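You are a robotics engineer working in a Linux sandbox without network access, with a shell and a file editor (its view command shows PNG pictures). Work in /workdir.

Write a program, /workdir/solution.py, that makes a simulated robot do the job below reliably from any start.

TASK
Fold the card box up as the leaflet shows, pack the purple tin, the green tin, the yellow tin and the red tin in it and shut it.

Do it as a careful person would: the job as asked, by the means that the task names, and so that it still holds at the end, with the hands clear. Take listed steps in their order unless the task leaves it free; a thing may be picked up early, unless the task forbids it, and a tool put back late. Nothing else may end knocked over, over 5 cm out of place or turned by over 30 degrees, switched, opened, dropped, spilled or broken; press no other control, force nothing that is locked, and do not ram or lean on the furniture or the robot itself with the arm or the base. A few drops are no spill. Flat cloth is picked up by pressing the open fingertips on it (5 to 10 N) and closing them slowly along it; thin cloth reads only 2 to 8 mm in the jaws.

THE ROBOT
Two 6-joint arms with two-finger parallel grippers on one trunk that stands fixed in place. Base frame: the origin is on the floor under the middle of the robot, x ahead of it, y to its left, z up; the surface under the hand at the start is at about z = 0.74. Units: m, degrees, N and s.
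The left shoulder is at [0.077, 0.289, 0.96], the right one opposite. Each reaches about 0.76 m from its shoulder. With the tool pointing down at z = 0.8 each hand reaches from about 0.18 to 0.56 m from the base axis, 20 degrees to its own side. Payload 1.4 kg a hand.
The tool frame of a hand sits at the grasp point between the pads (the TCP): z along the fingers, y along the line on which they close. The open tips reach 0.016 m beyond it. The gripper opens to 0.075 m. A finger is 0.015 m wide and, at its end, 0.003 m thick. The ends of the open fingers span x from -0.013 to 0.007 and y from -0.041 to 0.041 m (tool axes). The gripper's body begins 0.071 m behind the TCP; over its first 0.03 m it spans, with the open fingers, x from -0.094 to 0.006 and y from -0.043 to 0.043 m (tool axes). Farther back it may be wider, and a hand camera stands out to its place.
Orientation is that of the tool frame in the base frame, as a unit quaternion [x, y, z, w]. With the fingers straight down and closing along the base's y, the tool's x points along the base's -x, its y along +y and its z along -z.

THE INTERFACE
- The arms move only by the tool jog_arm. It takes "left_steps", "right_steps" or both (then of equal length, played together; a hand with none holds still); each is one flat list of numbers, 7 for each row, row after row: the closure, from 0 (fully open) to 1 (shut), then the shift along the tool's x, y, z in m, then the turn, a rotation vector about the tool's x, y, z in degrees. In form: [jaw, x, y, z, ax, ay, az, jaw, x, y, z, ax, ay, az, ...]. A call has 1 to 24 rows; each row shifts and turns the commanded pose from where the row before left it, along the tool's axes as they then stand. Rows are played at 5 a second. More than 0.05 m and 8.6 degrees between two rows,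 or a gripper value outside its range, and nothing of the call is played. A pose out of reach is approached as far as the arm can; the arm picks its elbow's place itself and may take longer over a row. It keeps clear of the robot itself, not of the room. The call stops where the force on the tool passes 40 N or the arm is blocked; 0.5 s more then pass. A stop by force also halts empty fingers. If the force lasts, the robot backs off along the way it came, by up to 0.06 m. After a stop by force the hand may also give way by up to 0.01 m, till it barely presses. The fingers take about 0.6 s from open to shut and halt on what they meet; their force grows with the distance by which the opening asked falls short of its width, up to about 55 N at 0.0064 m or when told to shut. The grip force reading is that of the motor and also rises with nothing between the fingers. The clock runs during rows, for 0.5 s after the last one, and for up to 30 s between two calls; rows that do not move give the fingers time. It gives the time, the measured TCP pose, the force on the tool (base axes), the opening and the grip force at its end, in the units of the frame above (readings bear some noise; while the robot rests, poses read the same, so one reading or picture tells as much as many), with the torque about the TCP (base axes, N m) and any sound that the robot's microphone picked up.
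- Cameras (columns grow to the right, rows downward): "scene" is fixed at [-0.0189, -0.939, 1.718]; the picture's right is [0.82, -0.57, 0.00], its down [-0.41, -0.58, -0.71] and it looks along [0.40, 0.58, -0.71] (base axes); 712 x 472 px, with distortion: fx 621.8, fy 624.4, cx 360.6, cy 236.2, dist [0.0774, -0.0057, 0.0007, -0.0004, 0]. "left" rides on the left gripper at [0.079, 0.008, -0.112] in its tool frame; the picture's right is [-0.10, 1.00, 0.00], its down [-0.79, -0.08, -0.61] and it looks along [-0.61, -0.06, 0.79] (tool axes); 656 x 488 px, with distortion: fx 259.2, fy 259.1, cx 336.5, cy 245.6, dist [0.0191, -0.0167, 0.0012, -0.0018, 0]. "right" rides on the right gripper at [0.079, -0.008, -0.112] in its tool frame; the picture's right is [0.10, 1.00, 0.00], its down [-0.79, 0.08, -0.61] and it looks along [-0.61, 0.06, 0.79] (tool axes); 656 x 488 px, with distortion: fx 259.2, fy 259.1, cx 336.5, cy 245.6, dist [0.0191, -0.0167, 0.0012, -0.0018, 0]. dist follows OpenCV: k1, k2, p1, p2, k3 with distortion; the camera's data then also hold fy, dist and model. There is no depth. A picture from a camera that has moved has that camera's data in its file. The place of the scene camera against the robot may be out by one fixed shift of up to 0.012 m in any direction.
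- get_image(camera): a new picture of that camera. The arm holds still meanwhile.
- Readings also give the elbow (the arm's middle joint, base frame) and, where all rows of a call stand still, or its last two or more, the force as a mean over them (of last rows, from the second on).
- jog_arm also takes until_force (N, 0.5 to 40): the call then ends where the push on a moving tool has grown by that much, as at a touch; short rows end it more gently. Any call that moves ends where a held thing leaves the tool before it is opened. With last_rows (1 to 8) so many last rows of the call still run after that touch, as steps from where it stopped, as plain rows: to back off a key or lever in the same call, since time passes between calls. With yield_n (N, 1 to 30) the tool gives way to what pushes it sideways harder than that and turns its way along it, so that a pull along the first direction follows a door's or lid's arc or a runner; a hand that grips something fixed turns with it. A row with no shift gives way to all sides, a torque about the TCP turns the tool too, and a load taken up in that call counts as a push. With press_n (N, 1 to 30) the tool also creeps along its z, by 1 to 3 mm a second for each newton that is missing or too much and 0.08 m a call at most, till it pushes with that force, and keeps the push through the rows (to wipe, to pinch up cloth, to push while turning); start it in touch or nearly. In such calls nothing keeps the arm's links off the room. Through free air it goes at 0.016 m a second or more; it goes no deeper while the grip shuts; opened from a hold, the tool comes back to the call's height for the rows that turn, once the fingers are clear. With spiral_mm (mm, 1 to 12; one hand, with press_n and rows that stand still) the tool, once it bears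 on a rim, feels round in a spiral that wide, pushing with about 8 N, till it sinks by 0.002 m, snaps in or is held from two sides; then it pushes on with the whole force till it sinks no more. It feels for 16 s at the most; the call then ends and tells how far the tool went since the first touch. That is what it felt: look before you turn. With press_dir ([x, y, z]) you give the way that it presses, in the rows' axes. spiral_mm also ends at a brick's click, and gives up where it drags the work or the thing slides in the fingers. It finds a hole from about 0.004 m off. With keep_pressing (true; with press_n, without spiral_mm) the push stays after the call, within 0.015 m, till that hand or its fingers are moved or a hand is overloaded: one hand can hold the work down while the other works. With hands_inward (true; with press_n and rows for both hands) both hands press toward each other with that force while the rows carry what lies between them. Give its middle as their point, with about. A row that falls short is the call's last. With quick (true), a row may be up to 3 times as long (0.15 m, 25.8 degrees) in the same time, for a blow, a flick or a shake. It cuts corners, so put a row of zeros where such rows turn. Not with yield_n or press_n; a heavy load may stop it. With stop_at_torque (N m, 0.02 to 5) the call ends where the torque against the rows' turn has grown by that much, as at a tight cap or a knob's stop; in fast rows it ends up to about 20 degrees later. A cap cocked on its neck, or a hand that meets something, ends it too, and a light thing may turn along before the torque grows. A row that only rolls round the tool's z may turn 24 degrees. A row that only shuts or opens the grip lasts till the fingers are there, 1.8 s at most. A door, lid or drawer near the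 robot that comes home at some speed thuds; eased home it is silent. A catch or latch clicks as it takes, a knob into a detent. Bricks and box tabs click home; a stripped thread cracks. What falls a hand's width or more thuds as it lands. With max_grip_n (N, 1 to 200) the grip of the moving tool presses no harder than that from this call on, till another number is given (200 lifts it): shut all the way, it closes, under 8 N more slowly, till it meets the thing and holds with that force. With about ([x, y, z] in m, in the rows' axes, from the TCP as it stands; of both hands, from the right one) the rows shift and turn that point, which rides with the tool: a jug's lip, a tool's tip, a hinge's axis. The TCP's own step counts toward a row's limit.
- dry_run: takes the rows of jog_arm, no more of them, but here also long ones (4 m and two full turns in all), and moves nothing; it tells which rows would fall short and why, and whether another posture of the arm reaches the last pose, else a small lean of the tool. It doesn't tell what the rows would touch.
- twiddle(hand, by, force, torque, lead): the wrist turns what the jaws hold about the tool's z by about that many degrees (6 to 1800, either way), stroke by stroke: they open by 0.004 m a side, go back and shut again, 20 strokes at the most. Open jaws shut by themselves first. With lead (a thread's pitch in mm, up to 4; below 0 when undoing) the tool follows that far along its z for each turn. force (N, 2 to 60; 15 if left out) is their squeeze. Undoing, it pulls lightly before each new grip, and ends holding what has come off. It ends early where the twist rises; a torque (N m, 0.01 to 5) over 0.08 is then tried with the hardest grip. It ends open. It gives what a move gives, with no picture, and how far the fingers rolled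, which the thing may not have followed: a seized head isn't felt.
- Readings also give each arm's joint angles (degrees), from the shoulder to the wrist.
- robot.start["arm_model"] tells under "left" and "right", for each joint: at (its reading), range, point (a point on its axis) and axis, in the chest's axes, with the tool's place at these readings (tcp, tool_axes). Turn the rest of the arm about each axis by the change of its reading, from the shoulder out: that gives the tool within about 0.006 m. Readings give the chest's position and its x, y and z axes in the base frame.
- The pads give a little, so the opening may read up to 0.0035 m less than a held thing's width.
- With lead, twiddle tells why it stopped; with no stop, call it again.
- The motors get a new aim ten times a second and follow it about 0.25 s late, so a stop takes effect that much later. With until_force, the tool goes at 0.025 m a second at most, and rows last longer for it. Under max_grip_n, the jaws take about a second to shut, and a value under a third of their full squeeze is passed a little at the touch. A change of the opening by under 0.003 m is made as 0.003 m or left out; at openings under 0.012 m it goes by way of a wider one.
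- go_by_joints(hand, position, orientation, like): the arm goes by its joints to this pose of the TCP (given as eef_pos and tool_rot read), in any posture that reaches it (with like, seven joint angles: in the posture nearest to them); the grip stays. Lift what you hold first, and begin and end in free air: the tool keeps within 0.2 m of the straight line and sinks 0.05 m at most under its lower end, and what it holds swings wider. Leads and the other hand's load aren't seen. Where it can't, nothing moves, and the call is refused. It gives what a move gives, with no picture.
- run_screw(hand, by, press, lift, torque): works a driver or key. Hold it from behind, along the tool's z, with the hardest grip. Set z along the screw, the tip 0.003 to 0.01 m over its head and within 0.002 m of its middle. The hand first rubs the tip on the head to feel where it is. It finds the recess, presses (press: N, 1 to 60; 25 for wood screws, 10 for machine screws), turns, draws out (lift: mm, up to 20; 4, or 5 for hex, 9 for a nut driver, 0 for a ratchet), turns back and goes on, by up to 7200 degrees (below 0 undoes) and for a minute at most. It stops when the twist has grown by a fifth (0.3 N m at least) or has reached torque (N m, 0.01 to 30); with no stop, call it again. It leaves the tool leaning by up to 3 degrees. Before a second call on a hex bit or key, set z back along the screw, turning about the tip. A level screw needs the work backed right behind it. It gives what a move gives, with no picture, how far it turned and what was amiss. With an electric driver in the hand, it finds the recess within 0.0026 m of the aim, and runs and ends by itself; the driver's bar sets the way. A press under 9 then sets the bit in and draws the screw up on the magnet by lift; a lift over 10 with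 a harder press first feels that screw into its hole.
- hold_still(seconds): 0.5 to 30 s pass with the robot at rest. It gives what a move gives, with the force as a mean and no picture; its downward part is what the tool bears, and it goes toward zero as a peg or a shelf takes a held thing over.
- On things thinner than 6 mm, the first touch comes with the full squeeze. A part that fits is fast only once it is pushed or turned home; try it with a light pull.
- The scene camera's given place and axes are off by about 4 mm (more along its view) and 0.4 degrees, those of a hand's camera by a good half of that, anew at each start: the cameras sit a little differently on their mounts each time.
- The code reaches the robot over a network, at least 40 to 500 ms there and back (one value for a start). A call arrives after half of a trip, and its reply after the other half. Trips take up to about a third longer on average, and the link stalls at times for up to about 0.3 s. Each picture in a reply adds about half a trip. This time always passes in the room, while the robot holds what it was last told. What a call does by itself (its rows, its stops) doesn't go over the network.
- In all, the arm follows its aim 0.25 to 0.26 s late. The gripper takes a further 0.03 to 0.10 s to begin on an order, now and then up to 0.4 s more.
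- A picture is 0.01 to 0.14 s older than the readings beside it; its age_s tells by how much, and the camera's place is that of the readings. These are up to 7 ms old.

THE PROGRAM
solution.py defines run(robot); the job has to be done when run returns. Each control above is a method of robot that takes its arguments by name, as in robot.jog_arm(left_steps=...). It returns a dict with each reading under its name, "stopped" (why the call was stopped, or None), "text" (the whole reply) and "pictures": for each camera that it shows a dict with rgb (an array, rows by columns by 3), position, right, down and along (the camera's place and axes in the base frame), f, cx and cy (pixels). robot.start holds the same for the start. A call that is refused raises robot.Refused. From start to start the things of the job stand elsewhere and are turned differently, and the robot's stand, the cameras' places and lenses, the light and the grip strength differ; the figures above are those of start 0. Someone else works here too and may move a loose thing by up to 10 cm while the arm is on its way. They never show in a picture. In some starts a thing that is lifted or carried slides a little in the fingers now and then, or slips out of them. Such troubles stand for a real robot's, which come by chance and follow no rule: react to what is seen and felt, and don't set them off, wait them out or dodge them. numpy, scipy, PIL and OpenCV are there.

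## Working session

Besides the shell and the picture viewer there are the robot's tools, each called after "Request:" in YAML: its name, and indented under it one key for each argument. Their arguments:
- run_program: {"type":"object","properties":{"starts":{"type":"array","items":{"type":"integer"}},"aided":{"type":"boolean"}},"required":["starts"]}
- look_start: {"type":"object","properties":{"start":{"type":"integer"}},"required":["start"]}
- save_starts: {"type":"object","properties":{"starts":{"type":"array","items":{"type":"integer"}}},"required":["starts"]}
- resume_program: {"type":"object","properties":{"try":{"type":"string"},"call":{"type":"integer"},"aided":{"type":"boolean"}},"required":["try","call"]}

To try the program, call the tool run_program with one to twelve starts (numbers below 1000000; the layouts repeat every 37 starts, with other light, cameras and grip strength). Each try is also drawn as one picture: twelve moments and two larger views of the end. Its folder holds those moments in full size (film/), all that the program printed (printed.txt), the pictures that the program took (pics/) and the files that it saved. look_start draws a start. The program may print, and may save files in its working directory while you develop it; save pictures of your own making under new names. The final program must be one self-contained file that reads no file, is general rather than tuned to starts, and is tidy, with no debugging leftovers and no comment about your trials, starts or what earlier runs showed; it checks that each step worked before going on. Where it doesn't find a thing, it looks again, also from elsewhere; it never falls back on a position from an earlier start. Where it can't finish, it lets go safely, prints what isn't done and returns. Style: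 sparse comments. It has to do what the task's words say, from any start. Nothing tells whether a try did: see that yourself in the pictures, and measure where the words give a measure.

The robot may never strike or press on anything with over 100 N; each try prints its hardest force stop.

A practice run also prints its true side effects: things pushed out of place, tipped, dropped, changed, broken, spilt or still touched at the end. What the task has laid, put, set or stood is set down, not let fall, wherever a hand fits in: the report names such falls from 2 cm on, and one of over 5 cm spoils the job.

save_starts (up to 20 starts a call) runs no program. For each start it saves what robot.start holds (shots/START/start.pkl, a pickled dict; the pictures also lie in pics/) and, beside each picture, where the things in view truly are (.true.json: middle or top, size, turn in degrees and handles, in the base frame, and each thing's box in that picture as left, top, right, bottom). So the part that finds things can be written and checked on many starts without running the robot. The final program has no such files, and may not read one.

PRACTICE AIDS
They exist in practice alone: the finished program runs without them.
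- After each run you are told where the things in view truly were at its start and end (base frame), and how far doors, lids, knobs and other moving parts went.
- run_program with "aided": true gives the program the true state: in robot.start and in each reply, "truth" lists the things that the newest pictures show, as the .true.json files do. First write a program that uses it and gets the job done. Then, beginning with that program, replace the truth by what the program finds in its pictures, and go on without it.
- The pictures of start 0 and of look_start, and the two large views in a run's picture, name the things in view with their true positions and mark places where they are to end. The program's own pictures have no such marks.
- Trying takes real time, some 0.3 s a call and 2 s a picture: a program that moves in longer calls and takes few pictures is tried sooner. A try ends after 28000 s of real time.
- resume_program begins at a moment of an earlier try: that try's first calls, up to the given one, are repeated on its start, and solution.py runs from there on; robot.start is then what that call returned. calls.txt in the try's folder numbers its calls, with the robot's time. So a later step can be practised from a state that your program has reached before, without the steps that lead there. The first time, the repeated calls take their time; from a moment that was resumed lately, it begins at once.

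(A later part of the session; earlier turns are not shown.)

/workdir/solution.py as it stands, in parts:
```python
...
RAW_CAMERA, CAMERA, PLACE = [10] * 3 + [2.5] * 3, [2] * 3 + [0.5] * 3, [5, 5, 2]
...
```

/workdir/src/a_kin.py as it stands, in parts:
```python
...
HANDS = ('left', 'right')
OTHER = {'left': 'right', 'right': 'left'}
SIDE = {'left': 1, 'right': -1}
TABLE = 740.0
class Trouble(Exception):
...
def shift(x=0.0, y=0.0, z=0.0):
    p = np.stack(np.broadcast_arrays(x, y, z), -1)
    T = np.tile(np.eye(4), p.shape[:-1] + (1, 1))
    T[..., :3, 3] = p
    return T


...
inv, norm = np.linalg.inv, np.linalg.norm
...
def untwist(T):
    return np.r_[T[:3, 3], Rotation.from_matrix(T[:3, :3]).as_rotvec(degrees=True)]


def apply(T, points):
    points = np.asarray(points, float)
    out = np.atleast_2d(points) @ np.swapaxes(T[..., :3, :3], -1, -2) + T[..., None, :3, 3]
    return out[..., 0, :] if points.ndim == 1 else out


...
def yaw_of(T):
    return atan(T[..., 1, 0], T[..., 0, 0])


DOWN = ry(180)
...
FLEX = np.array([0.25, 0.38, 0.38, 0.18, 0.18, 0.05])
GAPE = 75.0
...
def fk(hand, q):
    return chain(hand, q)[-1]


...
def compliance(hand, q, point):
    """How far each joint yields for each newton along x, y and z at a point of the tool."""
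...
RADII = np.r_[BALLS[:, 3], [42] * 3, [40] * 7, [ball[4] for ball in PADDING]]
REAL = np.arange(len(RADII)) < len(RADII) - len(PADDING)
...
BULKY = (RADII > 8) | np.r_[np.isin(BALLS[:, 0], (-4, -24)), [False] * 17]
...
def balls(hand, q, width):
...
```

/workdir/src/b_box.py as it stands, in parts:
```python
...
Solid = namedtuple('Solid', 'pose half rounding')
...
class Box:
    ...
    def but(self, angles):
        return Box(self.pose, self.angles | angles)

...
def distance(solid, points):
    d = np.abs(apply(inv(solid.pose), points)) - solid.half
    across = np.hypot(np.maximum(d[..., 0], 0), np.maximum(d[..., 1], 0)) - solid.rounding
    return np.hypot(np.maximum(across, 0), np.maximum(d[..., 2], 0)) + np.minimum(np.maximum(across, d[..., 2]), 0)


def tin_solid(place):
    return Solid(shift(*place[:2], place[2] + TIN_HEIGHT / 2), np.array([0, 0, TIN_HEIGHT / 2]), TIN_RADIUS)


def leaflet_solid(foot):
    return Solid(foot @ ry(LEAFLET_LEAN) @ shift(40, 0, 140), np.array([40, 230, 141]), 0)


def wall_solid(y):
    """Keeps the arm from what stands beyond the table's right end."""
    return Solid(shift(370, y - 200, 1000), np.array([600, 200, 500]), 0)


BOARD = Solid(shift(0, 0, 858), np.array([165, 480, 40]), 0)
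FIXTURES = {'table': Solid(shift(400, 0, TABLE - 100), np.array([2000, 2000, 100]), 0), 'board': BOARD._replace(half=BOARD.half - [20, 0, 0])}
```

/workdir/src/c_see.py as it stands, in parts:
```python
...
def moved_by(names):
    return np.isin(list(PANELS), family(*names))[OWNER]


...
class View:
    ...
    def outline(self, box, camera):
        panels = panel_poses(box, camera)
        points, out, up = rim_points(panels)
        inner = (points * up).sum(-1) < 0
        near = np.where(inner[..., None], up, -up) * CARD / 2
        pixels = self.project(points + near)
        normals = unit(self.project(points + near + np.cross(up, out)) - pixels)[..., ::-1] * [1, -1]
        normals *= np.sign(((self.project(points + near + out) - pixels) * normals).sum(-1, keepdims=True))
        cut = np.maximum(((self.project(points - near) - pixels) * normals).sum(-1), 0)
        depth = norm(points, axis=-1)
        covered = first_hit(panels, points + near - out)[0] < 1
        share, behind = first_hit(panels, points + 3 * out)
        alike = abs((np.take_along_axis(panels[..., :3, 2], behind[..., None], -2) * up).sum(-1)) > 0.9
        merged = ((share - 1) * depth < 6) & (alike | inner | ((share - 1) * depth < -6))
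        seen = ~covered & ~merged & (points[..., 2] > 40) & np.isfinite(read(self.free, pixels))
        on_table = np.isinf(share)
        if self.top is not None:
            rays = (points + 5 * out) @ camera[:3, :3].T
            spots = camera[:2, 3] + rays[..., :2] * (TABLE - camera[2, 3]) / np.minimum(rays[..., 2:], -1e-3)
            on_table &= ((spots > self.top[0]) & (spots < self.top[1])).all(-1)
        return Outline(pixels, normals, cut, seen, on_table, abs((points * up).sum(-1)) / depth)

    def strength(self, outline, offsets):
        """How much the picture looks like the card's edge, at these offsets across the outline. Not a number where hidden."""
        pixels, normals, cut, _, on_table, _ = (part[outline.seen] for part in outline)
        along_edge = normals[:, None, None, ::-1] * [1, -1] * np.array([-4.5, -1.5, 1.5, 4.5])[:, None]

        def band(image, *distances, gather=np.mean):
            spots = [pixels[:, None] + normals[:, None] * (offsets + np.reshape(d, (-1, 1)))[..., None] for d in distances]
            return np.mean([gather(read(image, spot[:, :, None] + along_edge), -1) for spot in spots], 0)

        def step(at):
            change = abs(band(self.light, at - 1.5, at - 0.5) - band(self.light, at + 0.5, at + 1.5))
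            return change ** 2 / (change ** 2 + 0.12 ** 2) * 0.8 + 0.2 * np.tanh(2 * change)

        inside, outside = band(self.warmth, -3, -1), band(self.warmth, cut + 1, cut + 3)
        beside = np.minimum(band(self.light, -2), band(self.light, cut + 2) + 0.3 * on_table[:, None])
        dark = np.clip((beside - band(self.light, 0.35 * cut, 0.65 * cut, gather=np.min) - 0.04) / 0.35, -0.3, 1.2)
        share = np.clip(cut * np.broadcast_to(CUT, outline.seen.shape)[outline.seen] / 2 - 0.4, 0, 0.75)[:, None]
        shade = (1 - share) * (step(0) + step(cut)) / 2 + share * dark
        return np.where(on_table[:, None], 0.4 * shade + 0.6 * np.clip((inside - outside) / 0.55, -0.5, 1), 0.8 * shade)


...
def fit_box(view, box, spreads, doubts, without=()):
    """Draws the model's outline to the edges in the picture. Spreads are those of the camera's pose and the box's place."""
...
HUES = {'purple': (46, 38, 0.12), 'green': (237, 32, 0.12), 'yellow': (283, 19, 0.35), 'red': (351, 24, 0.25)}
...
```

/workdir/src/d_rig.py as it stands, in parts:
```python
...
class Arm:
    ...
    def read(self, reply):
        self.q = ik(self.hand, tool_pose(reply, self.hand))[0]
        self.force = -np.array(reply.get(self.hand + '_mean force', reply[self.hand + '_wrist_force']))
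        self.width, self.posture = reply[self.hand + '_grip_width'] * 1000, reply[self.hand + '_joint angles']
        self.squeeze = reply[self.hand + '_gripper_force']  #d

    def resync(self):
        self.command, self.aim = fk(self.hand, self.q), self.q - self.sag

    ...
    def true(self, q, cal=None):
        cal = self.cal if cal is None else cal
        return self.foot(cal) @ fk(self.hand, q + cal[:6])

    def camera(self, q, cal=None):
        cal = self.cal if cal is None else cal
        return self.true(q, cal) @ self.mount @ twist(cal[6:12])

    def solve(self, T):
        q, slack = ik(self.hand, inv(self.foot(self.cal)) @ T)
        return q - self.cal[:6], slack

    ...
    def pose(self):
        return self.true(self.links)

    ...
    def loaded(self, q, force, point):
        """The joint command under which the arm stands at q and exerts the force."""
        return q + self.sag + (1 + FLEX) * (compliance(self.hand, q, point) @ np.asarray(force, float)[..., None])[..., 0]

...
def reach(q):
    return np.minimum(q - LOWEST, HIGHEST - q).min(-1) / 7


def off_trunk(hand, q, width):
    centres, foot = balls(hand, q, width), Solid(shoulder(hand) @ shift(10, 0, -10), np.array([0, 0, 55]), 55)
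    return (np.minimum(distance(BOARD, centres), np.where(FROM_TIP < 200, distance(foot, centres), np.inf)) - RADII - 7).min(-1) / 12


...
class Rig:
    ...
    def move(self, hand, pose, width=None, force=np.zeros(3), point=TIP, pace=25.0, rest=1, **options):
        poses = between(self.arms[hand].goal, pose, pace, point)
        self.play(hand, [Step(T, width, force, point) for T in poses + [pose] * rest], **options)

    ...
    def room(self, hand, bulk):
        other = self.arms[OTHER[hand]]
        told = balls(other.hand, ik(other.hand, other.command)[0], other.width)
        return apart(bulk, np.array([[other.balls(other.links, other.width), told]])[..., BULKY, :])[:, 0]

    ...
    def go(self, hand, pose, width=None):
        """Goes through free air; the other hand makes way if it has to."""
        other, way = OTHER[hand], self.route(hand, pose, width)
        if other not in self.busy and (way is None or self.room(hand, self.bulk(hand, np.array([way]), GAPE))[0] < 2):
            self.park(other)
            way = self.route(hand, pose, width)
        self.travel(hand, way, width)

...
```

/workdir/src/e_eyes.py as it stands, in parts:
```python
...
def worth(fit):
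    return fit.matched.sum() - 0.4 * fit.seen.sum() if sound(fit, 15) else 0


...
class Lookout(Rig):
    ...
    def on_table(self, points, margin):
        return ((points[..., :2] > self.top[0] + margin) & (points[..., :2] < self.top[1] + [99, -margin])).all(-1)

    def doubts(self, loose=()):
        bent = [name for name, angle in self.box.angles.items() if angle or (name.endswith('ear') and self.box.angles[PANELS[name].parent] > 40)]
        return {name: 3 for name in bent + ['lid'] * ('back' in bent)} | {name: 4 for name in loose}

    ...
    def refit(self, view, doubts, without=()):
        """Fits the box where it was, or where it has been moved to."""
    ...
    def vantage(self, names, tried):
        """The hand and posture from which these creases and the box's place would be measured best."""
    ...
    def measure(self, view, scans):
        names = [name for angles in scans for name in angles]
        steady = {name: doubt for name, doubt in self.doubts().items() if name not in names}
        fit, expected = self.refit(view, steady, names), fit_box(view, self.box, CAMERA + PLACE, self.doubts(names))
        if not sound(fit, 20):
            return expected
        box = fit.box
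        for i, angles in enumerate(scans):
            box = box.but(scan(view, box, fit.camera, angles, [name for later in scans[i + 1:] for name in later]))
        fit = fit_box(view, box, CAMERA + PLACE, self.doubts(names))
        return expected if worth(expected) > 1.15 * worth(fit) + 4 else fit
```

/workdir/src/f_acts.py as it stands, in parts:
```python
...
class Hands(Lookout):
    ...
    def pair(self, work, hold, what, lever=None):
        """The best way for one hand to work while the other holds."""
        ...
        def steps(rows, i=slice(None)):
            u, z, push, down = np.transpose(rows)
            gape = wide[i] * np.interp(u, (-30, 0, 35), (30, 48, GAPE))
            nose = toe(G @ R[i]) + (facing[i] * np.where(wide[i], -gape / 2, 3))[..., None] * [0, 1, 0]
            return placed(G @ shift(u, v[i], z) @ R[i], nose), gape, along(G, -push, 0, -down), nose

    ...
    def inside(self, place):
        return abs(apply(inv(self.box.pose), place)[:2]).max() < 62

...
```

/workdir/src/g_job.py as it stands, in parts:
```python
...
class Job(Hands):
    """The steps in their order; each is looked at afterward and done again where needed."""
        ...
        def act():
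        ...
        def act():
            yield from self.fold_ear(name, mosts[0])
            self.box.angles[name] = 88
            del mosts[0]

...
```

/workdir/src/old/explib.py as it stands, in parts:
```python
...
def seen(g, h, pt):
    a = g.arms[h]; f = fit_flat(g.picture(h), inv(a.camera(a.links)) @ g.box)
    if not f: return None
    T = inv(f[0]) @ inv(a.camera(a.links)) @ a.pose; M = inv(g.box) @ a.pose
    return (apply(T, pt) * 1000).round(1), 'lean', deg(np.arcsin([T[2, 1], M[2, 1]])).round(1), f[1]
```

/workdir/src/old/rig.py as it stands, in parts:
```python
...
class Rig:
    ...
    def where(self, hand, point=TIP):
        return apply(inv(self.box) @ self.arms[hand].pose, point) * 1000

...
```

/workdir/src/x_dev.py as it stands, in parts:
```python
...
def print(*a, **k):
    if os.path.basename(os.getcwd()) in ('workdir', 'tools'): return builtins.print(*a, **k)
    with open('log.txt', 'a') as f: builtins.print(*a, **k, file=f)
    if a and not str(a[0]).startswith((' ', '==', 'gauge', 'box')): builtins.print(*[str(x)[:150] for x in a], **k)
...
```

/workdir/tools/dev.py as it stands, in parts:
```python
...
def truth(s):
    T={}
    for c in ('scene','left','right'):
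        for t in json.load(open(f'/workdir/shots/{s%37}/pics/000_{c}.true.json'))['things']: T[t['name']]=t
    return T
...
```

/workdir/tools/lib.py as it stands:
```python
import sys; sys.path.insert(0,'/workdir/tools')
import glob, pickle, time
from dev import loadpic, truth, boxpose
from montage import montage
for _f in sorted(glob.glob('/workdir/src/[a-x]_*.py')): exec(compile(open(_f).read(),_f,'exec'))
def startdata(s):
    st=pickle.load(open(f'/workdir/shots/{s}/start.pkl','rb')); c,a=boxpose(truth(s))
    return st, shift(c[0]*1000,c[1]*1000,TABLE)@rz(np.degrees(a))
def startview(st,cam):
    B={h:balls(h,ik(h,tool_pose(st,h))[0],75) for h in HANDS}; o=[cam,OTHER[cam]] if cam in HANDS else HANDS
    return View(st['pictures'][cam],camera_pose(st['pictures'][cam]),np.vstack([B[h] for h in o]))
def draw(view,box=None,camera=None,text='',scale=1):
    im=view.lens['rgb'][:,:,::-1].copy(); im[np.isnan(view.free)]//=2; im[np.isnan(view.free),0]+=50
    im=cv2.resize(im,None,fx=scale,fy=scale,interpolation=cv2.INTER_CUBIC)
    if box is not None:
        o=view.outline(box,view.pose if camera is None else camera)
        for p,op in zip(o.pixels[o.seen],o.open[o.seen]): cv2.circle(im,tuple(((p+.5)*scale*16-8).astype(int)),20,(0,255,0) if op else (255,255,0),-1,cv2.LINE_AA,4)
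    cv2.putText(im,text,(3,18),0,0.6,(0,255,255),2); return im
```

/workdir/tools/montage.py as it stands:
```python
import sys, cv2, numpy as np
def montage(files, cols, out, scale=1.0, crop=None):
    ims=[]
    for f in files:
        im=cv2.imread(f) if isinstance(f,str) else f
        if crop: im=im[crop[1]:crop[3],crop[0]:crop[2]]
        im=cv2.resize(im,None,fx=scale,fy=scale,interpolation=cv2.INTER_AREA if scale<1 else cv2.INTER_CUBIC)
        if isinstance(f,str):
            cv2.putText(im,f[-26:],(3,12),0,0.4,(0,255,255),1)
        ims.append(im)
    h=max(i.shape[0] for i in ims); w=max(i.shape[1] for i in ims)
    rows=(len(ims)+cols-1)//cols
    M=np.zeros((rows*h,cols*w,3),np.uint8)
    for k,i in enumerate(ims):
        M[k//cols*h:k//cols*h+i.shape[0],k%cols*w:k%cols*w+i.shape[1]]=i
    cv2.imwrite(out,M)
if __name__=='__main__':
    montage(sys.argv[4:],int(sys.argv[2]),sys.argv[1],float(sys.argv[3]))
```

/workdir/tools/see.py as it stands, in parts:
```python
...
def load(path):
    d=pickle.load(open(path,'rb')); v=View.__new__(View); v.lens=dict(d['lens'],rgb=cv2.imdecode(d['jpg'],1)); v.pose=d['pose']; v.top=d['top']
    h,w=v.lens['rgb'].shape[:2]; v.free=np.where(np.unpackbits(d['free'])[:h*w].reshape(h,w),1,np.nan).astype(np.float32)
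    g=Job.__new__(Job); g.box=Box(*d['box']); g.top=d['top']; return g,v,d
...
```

View /workdir/tmp/m.png

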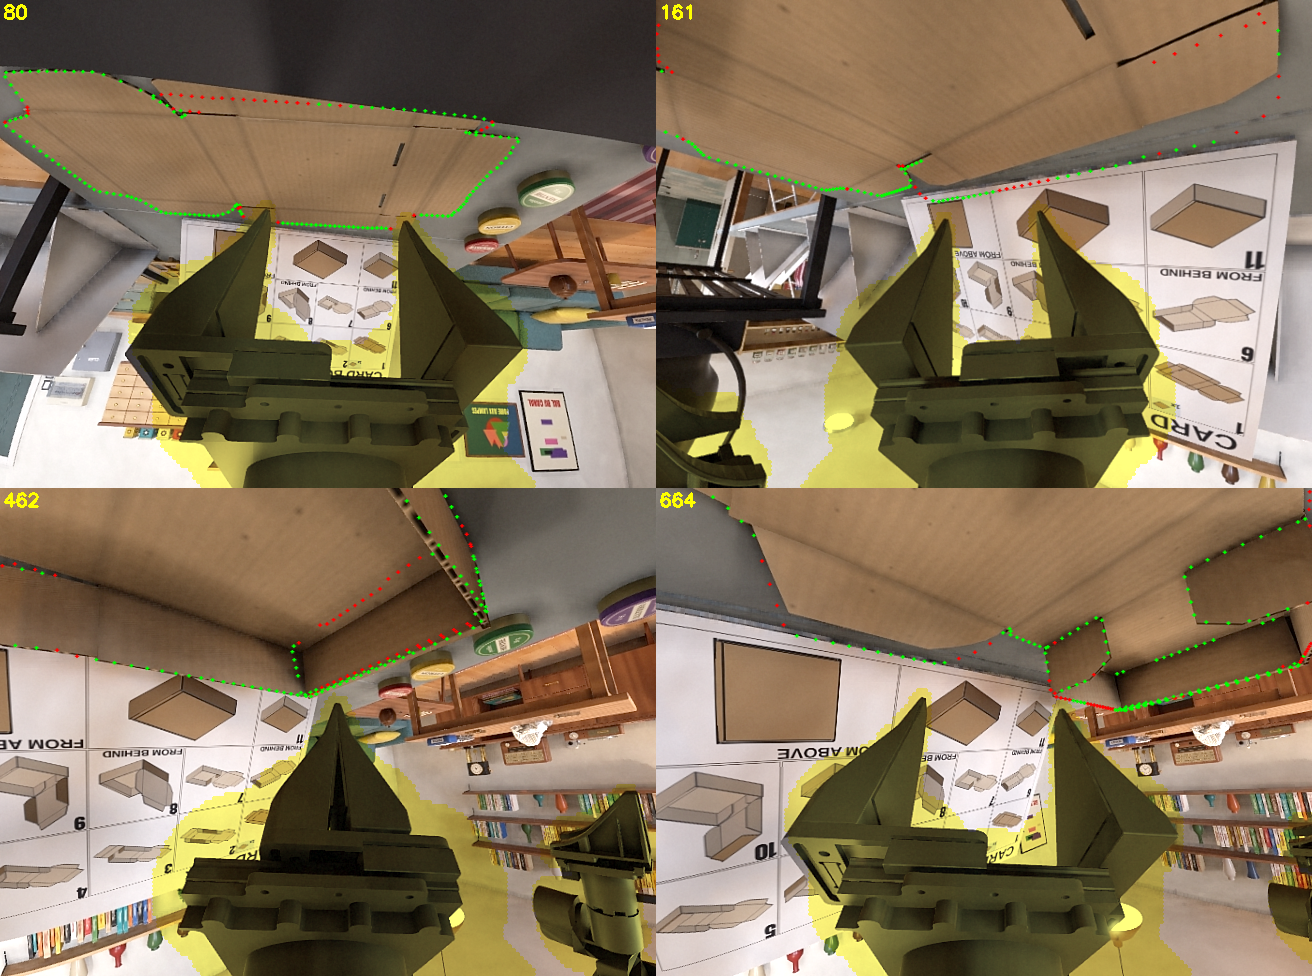

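```bash
cd /workdir && cat > tmp/sc.py <<'E'
exec(open('/workdir/tools/see.py').read().split("if __name__")[0])
for call in (664,161,80):
    g,v,d=load('/workdir/runs/100_start3/see_%04d.pkl'%call); angles=d['scans'][0]; names=list(angles)
    steady={n:x for n,x in g.doubts().items() if n not in names}; fit=g.refit(v,steady,names); ex=fit_box(v,g.box,CAMERA+PLACE,g.doubts(names)); m=moved_by(names)
    builtins.print(call,'first',fit.matched.sum(),fit.seen.sum(),'exp',ex.matched[m].sum(),ex.seen[m].sum(),worth(ex),round(ex.box.angles[names[0]]),'scan',worth(g.measure(v,d['scans'])))
    A={names[0]:np.arange(6,46,3.)}; o=v.outline(fit.box.but(A),fit.camera); s=v.strength(o,np.array([[-1.2,0,1.2]])).max(1); S=np.zeros(o.seen.shape); S[o.seen]=np.nan_to_num(s)
    s2=np.nanmax(v.strength(o,np.array([np.arange(-5,5.1,1.2)])),1); S2=np.zeros(o.seen.shape); S2[o.seen]=np.nan_to_num(s2)
    builtins.print(' '.join('%d:%.2f/%.2f(%d)'%(a,S[i][m&o.seen[i]].mean(),S2[i][m&o.seen[i]].mean(),o.on_table[i][m&o.seen[i]].sum()) for i,a in enumerate(A[names[0]])))
E
OMP_NUM_THREADS=1 python3 tmp/sc.py 2>&1 | grep -v Warn
```

```text
  s2=np.nanmax(v.strength(o,np.array([np.arange(-5,5.1,1.2)])),1); S2=np.zeros(o.seen.shape); S2[o.seen]=np.nan_to_num(s2)
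664 first 129 149 exp 19 21 74.8 18 scan 75.8
6:0.11/0.50(21) 9:0.23/0.58(21) 12:0.49/0.56(21) 15:0.48/0.55(21) 18:0.30/0.54(21) 21:0.19/0.46(21) 24:0.25/0.41(14) 27:0.34/0.56(9) 30:0.35/0.57(9) 33:0.46/0.56(9) 36:0.50/0.55(9) 39:0.50/0.55(8) 42:0.46/0.55(8) 45:0.26/0.54(8)
161 first 51 63 exp 23 43 31.199999999999996 21 scan 37.4
6:0.40/0.50(44) 9:0.29/0.43(44) 12:0.19/0.37(44) 15:0.21/0.32(33) 18:0.29/0.39(22) 21:0.33/0.42(17) 24:0.37/0.47(11) 27:0.38/0.50(11) 30:0.33/0.53(10) 33:0.37/0.54(9) 36:0.39/0.54(9) 39:0.37/0.52(9) 42:0.36/0.50(8) 45:0.36/0.48(8)
80 first 130 134 exp 18 48 77.0 24 scan 82.2
6:0.08/0.11(44) 9:0.09/0.12(44) 12:0.10/0.13(44) 15:0.11/0.20(44) 18:0.16/0.24(44) 21:0.18/0.33(43) 24:0.24/0.41(43) 27:0.32/0.48(41) 30:0.35/0.58(40) 33:0.39/0.56(39) 36:0.34/0.48(39) 39:0.22/0.38(38) 42:0.11/0.24(38) 45:0.04/0.28(37)
```

```bash
cd /workdir && cp src/c_see.py tmp/c_see_old.py && tools/e <<'E'
sub('c', """        on_table = np.isinf(share)
        if self.top is not None:
            rays = (points + 5 * out) @ camera[:3, :3].T
""", """        on_table, rays = np.isinf(share), (points + 5 * out) @ camera[:3, :3].T
        # The robot's chest board hides what lies behind its upper edge.
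        drop = (BOARD_EDGE[1] - camera[2, 3]) / np.minimum(rays[..., 2], -1e-3)
        seen &= (drop < 0) | (camera[0, 3] + drop * rays[..., 0] > BOARD_EDGE[0])
        if self.top is not None:
""")
sub('c', "pixels, normals, cut, _, on_table, _ = (part", "pixels, normals, cut, _, on_table, slant = (part")
sub('c', "        return np.where(on_table[:, None], 0.4 * shade + 0.6 * np.clip((inside - outside) / 0.55, -0.5, 1), 0.8 * shade)",
"""        pale = np.nan_to_num(np.ma.median(np.ma.masked_invalid(inside[:, inside.shape[1] // 2])) - inside) * (slant > 0.2)[:, None]
        edge = np.where(on_table[:, None], 0.4 * shade + 0.6 * np.clip((inside - outside) / 0.55, -0.5, 1), 0.8 * shade)
        return edge * np.clip((0.4 - pale) / 0.15, 0, 1)""")
sub('b', "BOARD = Solid(shift(0, 0, 858), np.array([165, 480, 40]), 0)", "BOARD, BOARD_EDGE = Solid(shift(0, 0, 858), np.array([165, 480, 40]), 0), (150, 898)")
sub('e', "return expected if worth(expected) > 1.15 * worth(fit) + 4 else fit", "return max(fit, expected, key=worth)")
E
export OMP_NUM_THREADS=1; python3 tools/fits.py '100_*,097_*' | cut -c1-170; python3 tools/see.py 100_start3 80 161 462 664
```

```text
097_start24 0260 ok 132/171 26/29 [-3. -2.] {'inner': (43, 34)}
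097_start24 0287 ok 132/187 12/23 [-1.  3.] {'near front ear': (73, 77)}
097_start24 0486 ok 112/131 18/23 [-3.  0.] {'far back ear': (85, 81)}
097_start24 0572 ok 199/233 20/21 [-1. -1.] {'near wing': (15, 18)}
097_start34 0150 REJ 84/96 0/0 [-5. -2.] {'near side': (0, 19), 'near front ear': (0, 0), 'near back ear': (0, 0)}
097_start34 0473 ok 133/148 13/23 [-1. -0.] {'far back ear': (86, 82)}
097_start34 0600 REJ 115/127 0/0 [-0.  1.] {'near wing': (0, 0)}
097_start9 0340 REJ 104/171 59/121 [  2. -12.] {'front': (39, 32), 'top': (23, 0), 'inner': (90, 50)}
097_start9 0342 ok 164/203 41/57 [-1. -2.] {'front': (32, 32), 'top': (10, 0), 'inner': (40, 49)}
097_start9 0387 REJ 38/146 10/64 [-1.  7.] {'front': (30, 51), 'top': (11, 1), 'inner': (42, 65)}
097_start9 0390 ok 147/181 45/59 [-1.  2.] {'front': (48, 51), 'top': (14, 1), 'inner': (62, 65)}
097_start9 0626 ok 180/222 21/21 [-1.  2.] {'near wing': (15, 19)}
097_start9 0938 ok 116/132 66/66 [2. 2.] {'lid': (89, 94), 'tuck': (87, 86)}
100_start12 0101 ok 86/132 38/42 [-7.  0.] {'far side': (14, 19), 'far front ear': (-3, 0), 'far back ear': (2, 0)}
100_start12 0254 ok 146/169 27/29 [ 3. -2.] {'inner': (49, 43)}
100_start12 0291 ok 110/137 7/11 [ 2. -1.] {'near front ear': (45, 88)}
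100_start12 0302 ok 188/225 [-2. -8.] {}
100_start12 0426 ok 167/190 [ 3. -8.] {}
100_start12 0553 ok 236/278 [-1. -8.] {}
100_start12 0575 ok 184/213 18/19 [1. 1.] {'near wing': (17, 22)}
100_start12 0653 ok 103/108 21/21 [-6. -4.] {'far wing': (96, 100)}
100_start3 0080 REJ 79/80 0/0 [-3. -1.] {'near side': (19, 12), 'near front ear': (0, 0), 'near back ear': (0, 0)}
100_start3 0114 ok 119/133 26/34 [-2. -2.] {'near side': (83, 84), 'near front ear': (-2, -9), 'near back ear': (-5, -9)}
100_start3 0462 ok 70/112 41/59 [-1. 28.] {'front': (68, 90), 'top': (25, 93), 'inner': (102, 86)}
100_start3 0613 ok 226/262 8/8 [-1. -0.] {'near wing': (13, 18)}
100_start3 0696 ok 97/106 21/21 [-1. -1.] {'far wing': (11, 16)}
100_start34 0271 ok 121/137 20/21 [1. 2.] {'inner': (52, 42)}
100_start34 0273 ok 145/167 26/30 [1. 3.] {'inner': (46, 42)}
100_start34 0300 ok 117/146 13/23 [2. 4.] {'near front ear': (80, 84)}
100_start34 0675 ok 184/215 18/21 [-2.  0.] {'far wing': (92, 97)}
100_start34 0698 ok 218/266 22/26 [-4.  2.] {'tuck': (10, 16)}
190 fits 31 listed
```

View /workdir/tmp/m.png

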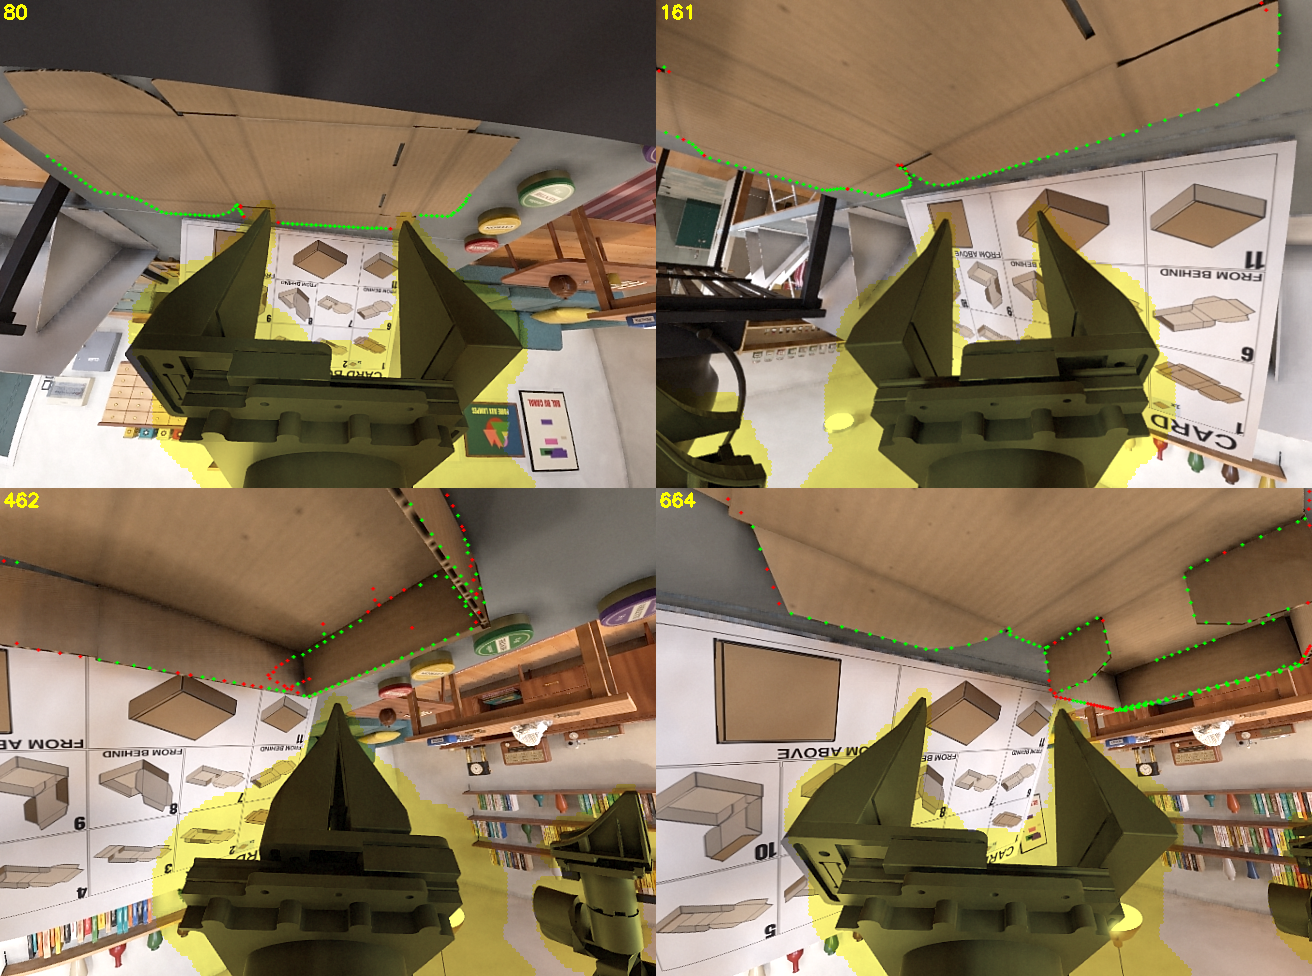

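```bash
cd /workdir && cat > tmp/sc.py <<'E'
exec(open('/workdir/tools/see.py').read().split("if __name__")[0])
g,v,d=load('/workdir/runs/100_start3/see_0080.pkl')
builtins.print('cam',v.pose[:3,3].round())
for u,w in ((100,55),(330,95),(560,128)):
    r=v.pose[:3,:3]@[(u-v.lens['cx'])/v.lens['f'],(w-v.lens['cy'])/v.lens['f'],1]
    builtins.print([(z,(v.pose[:3,3]+r*(z-v.pose[2,3])/r[2])[0].round()) for z in (920,898,858,818,740)])
g,v,d=load('/workdir/runs/100_start3/see_0462.pkl'); builtins.print(untwist(inv(g.box.pose)@d['gauge']@d['tbox']).round(1),d['fresh'],v.pose[:3,3].round(),g.box.pose[:3,3].round())
for run,call in (('097_start34',150),('097_start34',600),('100_start3',613)):
    g,v,d=load('/workdir/runs/%s/see_%04d.pkl'%(run,call)); builtins.print(v.pose[:3,3].round())
E
OMP_NUM_THREADS=1 python3 tmp/sc.py; grep -A7 'inspect #462' runs/100_start3/log.txt | cut -c1-150; grep 'inspect #471' runs/100_start3/log.txt; python3 tools/see.py 097_start34 150 600
```

```text
cam [  81. -147.  949.]
[(920, np.float64(102.0)), (898, np.float64(118.0)), (858, np.float64(148.0)), (818, np.float64(177.0)), (740, np.float64(234.0))]
[(920, np.float64(104.0)), (898, np.float64(121.0)), (858, np.float64(152.0)), (818, np.float64(184.0)), (740, np.float64(244.0))]
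[(920, np.float64(105.0)), (898, np.float64(123.0)), (858, np.float64(155.0)), (818, np.float64(187.0)), (740, np.float64(250.0))]
[-5.1 27.   0.   0.   0.  -4.5] {'near back ear', 'top', 'back', 'far back ear', 'far side', 'inner', 'near front ear', 'box', 'front', 'near side', 'far front ear'} [ 238. -193.  875.] [ 367. -137.  740.]
[ 88. -91. 950.]
[  93. -143.  955.]
[ 114. -139.  954.]
  inspect #462 right 62/100 22/32 fix [-2.4  5.6  0.9] d(-2 23 -1.8) front=65/90 top=12/93 inner=46/86
  checkpoint 462 cpu 391
== fold the front wall
  arrange 0.19 -> -0.09 None
  plan press the tabs home 0.91 cost 0.90 work 0.91 hold 1.41 gap 0.97
  plan fold the front wall 0.91 cost 0.41 work 0.91 hold 1.24 gap 1.44
  v [15] facing [-1] cant [0] [-45]
  look #464 left 144/178 fix [ 8.6 26.8  1.6] d(0 -4 0.1) front=76/90 top=13/93 inner=46/86
  inspect #471 left 157/192 70/96 fix [ 1.2 -3.2  0.4] d(-1 -1 0.2) front=89/90 top=93/93 inner=87/86
```

View /workdir/tmp/m.png

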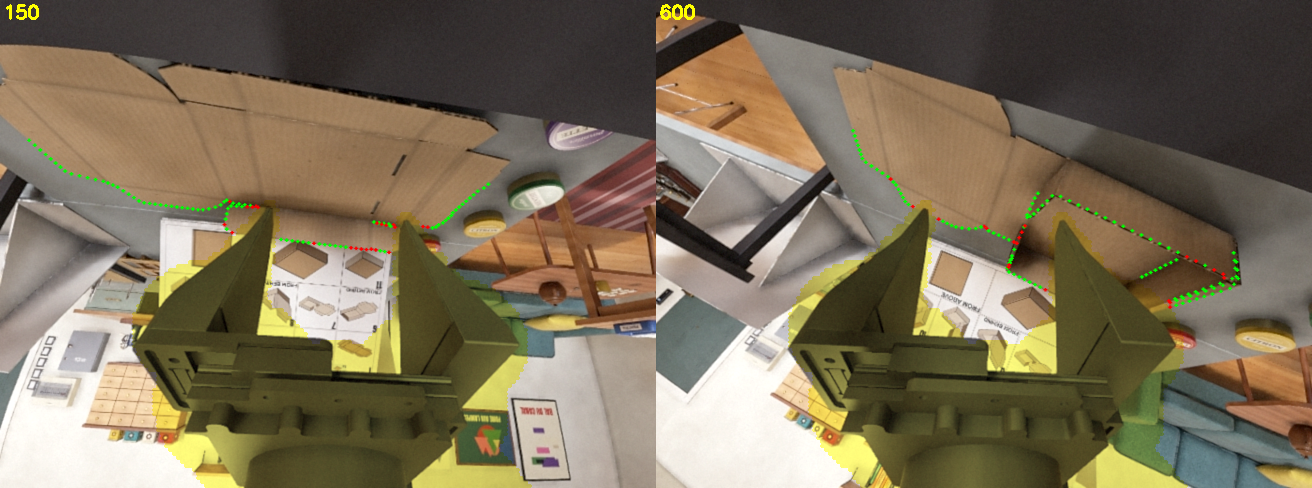

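```bash
cd /workdir
tools/e <<'E'
sub('b', "(150, 898)", "(156, 860)")
sub('d', """        rows = []
        for left in range(""", """        for left in range(""")
sub('d', """            rows.append([1 - self.gape / GAPE, *change[:3] / 1000, *change[3:]])
        return rows
""", """            yield [1 - self.gape / GAPE, *change[:3] / 1000, *change[3:]]
""")
cut('d', "    def play(self, hand, steps, **options):", "    def move(", '''    def play(self, hand, steps, **options):
        """Card that slides out of the jaws stops a call, too, but does no harm."""
        arm, other = self.arms[hand], self.arms[OTHER[hand]]
        rows = [(i, row, arm.command) for i, step in enumerate(steps) for row in arm.rows(step)]
        for first in range(0, len(rows), 24):
            part = rows[first:first + 24]
            reply = self.call('jog_arm', **{hand + '_steps': [x for _, row, _ in part for x in row]}, **options)
            reason = reply['stopped'] or ''.join(line for line in reply['text'].splitlines() if 'out of reach' in line)
            if not reason:
                continue
            print(' slid' if 'left the tool' in reason else 'STOP', hand, reason[:20 if 'left the tool' in reason else 200])  #d
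            if 'left the tool' not in reason: self.stopped(hand, steps, rows, first, reply)  #d
            i, _, command = part[:int((re.findall(r'row (\\d+)', reason) + [24])[0])][-1]
            arm.resync()
            arm.astray = other.astray = True
            if not reply['stopped'] and norm(steps[i].force) > 3:
                arm.command = command
            slack = other.step.force[2] < -8 < other.force[2]
            if slack:
                print('  slack', other.force.round())  #d
                other.resync()
            if 'left the tool' not in reason or hand in self.laden:
                raise Trouble(f'the {hand} arm was stopped')
            self.play(other.hand, [other.step] * 3 * int(slack))
            return self.play(hand, steps[i:], **options)

''')
E
cat > tools/plan.py <<'E'
"""Kinematic mock: python3 tools/plan.py [-v] starts..."""
exec(open('/workdir/tools/lib.py').read())
ROOM=pickle.load(open('/workdir/tmp/leaflets.pkl','rb'))
import builtins,traceback
class Dry(Job):
    verbose=False
    def __init__(g,s):
        st,B=startdata(s); Job.__init__(g,type('R',(),{'start':st,'Refused':KeyError})); L,(near,left,right)=ROOM[s]; T=truth(s); g.log=[]
        G=shift(-11,-5); g.box=Box(G@B)
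        if s==26: L=shift(642,-75,TABLE)
        left=round((left-22)/50)*50+22 if s not in(26,24,19) else right+745; near=near if near>100 else 120 if s==12 else 170
        g.top=np.array([(near,left-745),(L[0,3],left)])+G[:2,3]; g.fixtures.update(leaflet=leaflet_solid(G@L),wall=wall_solid(left-770))
        g.tins={c:apply(G,np.array(T[c+' tin']['centre'])*1000-[0,0,10]) for c in HUES}; g.block={h:0 for h in HANDS}; g.worst={}; g.heard=''; g.rows=0
        for h in HANDS:
            a=g.arms[h]; a.q=a.aim=a.solve(shift(280,330*SIDE[h],960)@DOWN)[0]; a.command=fk(h,a.q)
    def call(g,*a,**k): return {}
    def play(g,hand,steps,**k):
        if not steps: return
        a=g.arms[hand]; fn=[f.name for f in traceback.extract_stack()]; act=[n for n in fn if n in('pry','sweep','fold_ear','roll_front','latch','fold_back','press_flat','carry','bring','shut','inspect','withdraw')][-1:]
        if 'max_grip_n' in k: g.block[hand]=0 if k['max_grip_n']>100 else dict(pry=65,bring=54,carry=4).get(act[0],9)
        qs=[];ls=[];ws=[]
        for s in steps:
            g.rows+=len(list(a.rows(s))); q=a.solve(s.pose)[0]; qs.append(q); ls.append(a.loaded(q,s.force,s.point)); a.width=max(a.gape,g.block[hand]); ws.append(a.width)
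        a.q=a.aim+FLEX*(compliance(hand,a.aim,s.point)@s.force); a.force=s.force*1.0
        qs,ls,ws=map(np.array,(qs,ls,ws)); c=a.balls(qs,ws)
        m=dict(reach=min(reach(qs).min(),reach(ls).min()),trunk=off_trunk(hand,ls,ws).min(),arm=g.room(hand,np.stack([c,balls(hand,ls,ws)],1)[...,BULKY,:]).min())
        for n,solid in (g.fixtures|{n:tin_solid(p) for n,p in g.tins.items()}).items():
            if n not in('table','board'): m[n]=(np.where(REAL,distance(solid,c)-RADII,99).min()-2)/10
        for n,v in m.items():
            key=(act[0] if act else '')+('/go' if 'travel' in fn else '')+':'+n+hand[0].upper()
            if v<min(0,g.worst.get(key,0)): g.worst[key]=v
        if act==['roll_front']: g.heard+='click click'
    def land(g,hand,pose,point=None): g.move(hand,shift(z=-3)@pose); g.move(hand,pose); return 0
    def look(g,hand): return np.eye(4)
    def inspect(g,*scans):
        A=g.box.angles
        for n in [n for s in scans for n in s][:1]:
            if A[n]>20 and n in('near side','far side','inner','tuck','near wing','far wing'): A[n]=85 if 'side' in n else 96 if 'wing' in n else 46 if n=='inner' else 60
        hand,q=g.vantage([n for s in scans for n in s],[])
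        try: g.go(hand,g.arms[hand].true(q))
        except Trouble as t: g.log.append('I!')
    def spot(g,hand,colour,place): return place
    def find_tin(g,colour,**k): raise Trouble('lost tin')
    def checkpoint(g,n):
        if g.worst: g.log.append('{%s %s}'%(code(n),' '.join('%s%.1f'%kv for kv in g.worst.items()))); g.worst={}
    def planned(g,what,score,cost,text):
        if getattr(g,'quiet',0): return
        if score<0.3 or cost>1.6: g.log.append(code(what)+('!' if score<0.05 else ':%.1f'%score+('c%.1f'%cost if cost>1 else '')))
        if g.verbose: builtins.print('  plan',what,'%.2f cost %.2f'%(score,cost),text)
    def perform(g,act):
        f=getattr(act,'func',None); Job.perform(g,act)
        if f==g.carry: g.log.append('->%.0f,%.0f,%.0f'%(*g.box.pose[:2,3],yaw_of(g.box.pose)))
        if f==g.fetch: g.log.append('F%s%.0f,%.0f'%(act.args[0][0],*g.tins[act.args[0]][:2]))
def code(what):
    w=what.split(); return ('p' if w[0]=='start' else '')+''.join(x[0] for x in w[2:]).upper()
if __name__=='__main__':
    args=sys.argv[1:]; Dry.verbose='-v' in args
    if not Dry.verbose: print=lambda *a,**k:(g.log.append('[%s]'%a[0][-45:]) if ': ' in str(a[0]) else None)
    else: Dry.explain=0.3
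    for s in [int(a) for a in args if a!='-v']:
        g=Dry(s); t=time.process_time(); B=g.box.pose
        try:
            for step in g.steps(): step()
        except Trouble as e: g.log.append('FAILED '+g.doing)
        builtins.print('%2d %3.0f %4.0f %3.0f lf%3.0f %3.0fs |'%(s,B[0,3],B[1,3],yaw_of(B),g.top[1,0]-B[0,3],time.process_time()-t),' '.join(g.log),flush=True)
E
export OMP_NUM_THREADS=1; (timeout 560 python3 tools/plan.py 12 26 > tmp/p1.txt 2>&1 &) ; timeout 560 python3 tools/plan.py 3 34 > tmp/p2.txt 2>&1; sleep 15; cat tmp/p1.txt tmp/p2.txt
```

```text
 3 358 -146   4 lf170 179s | ->330,-164,-15 ->380,-176,-20 ->390,-20,-5 ->400,-32,-15
34 305 -126   4 lf223 241s | ->370,-80,-5 ->380,-116,0 ->370,-176,-20 ->380,4,0 ->380,-8,-10 ->380,4,0 ->380,-56,-10
```

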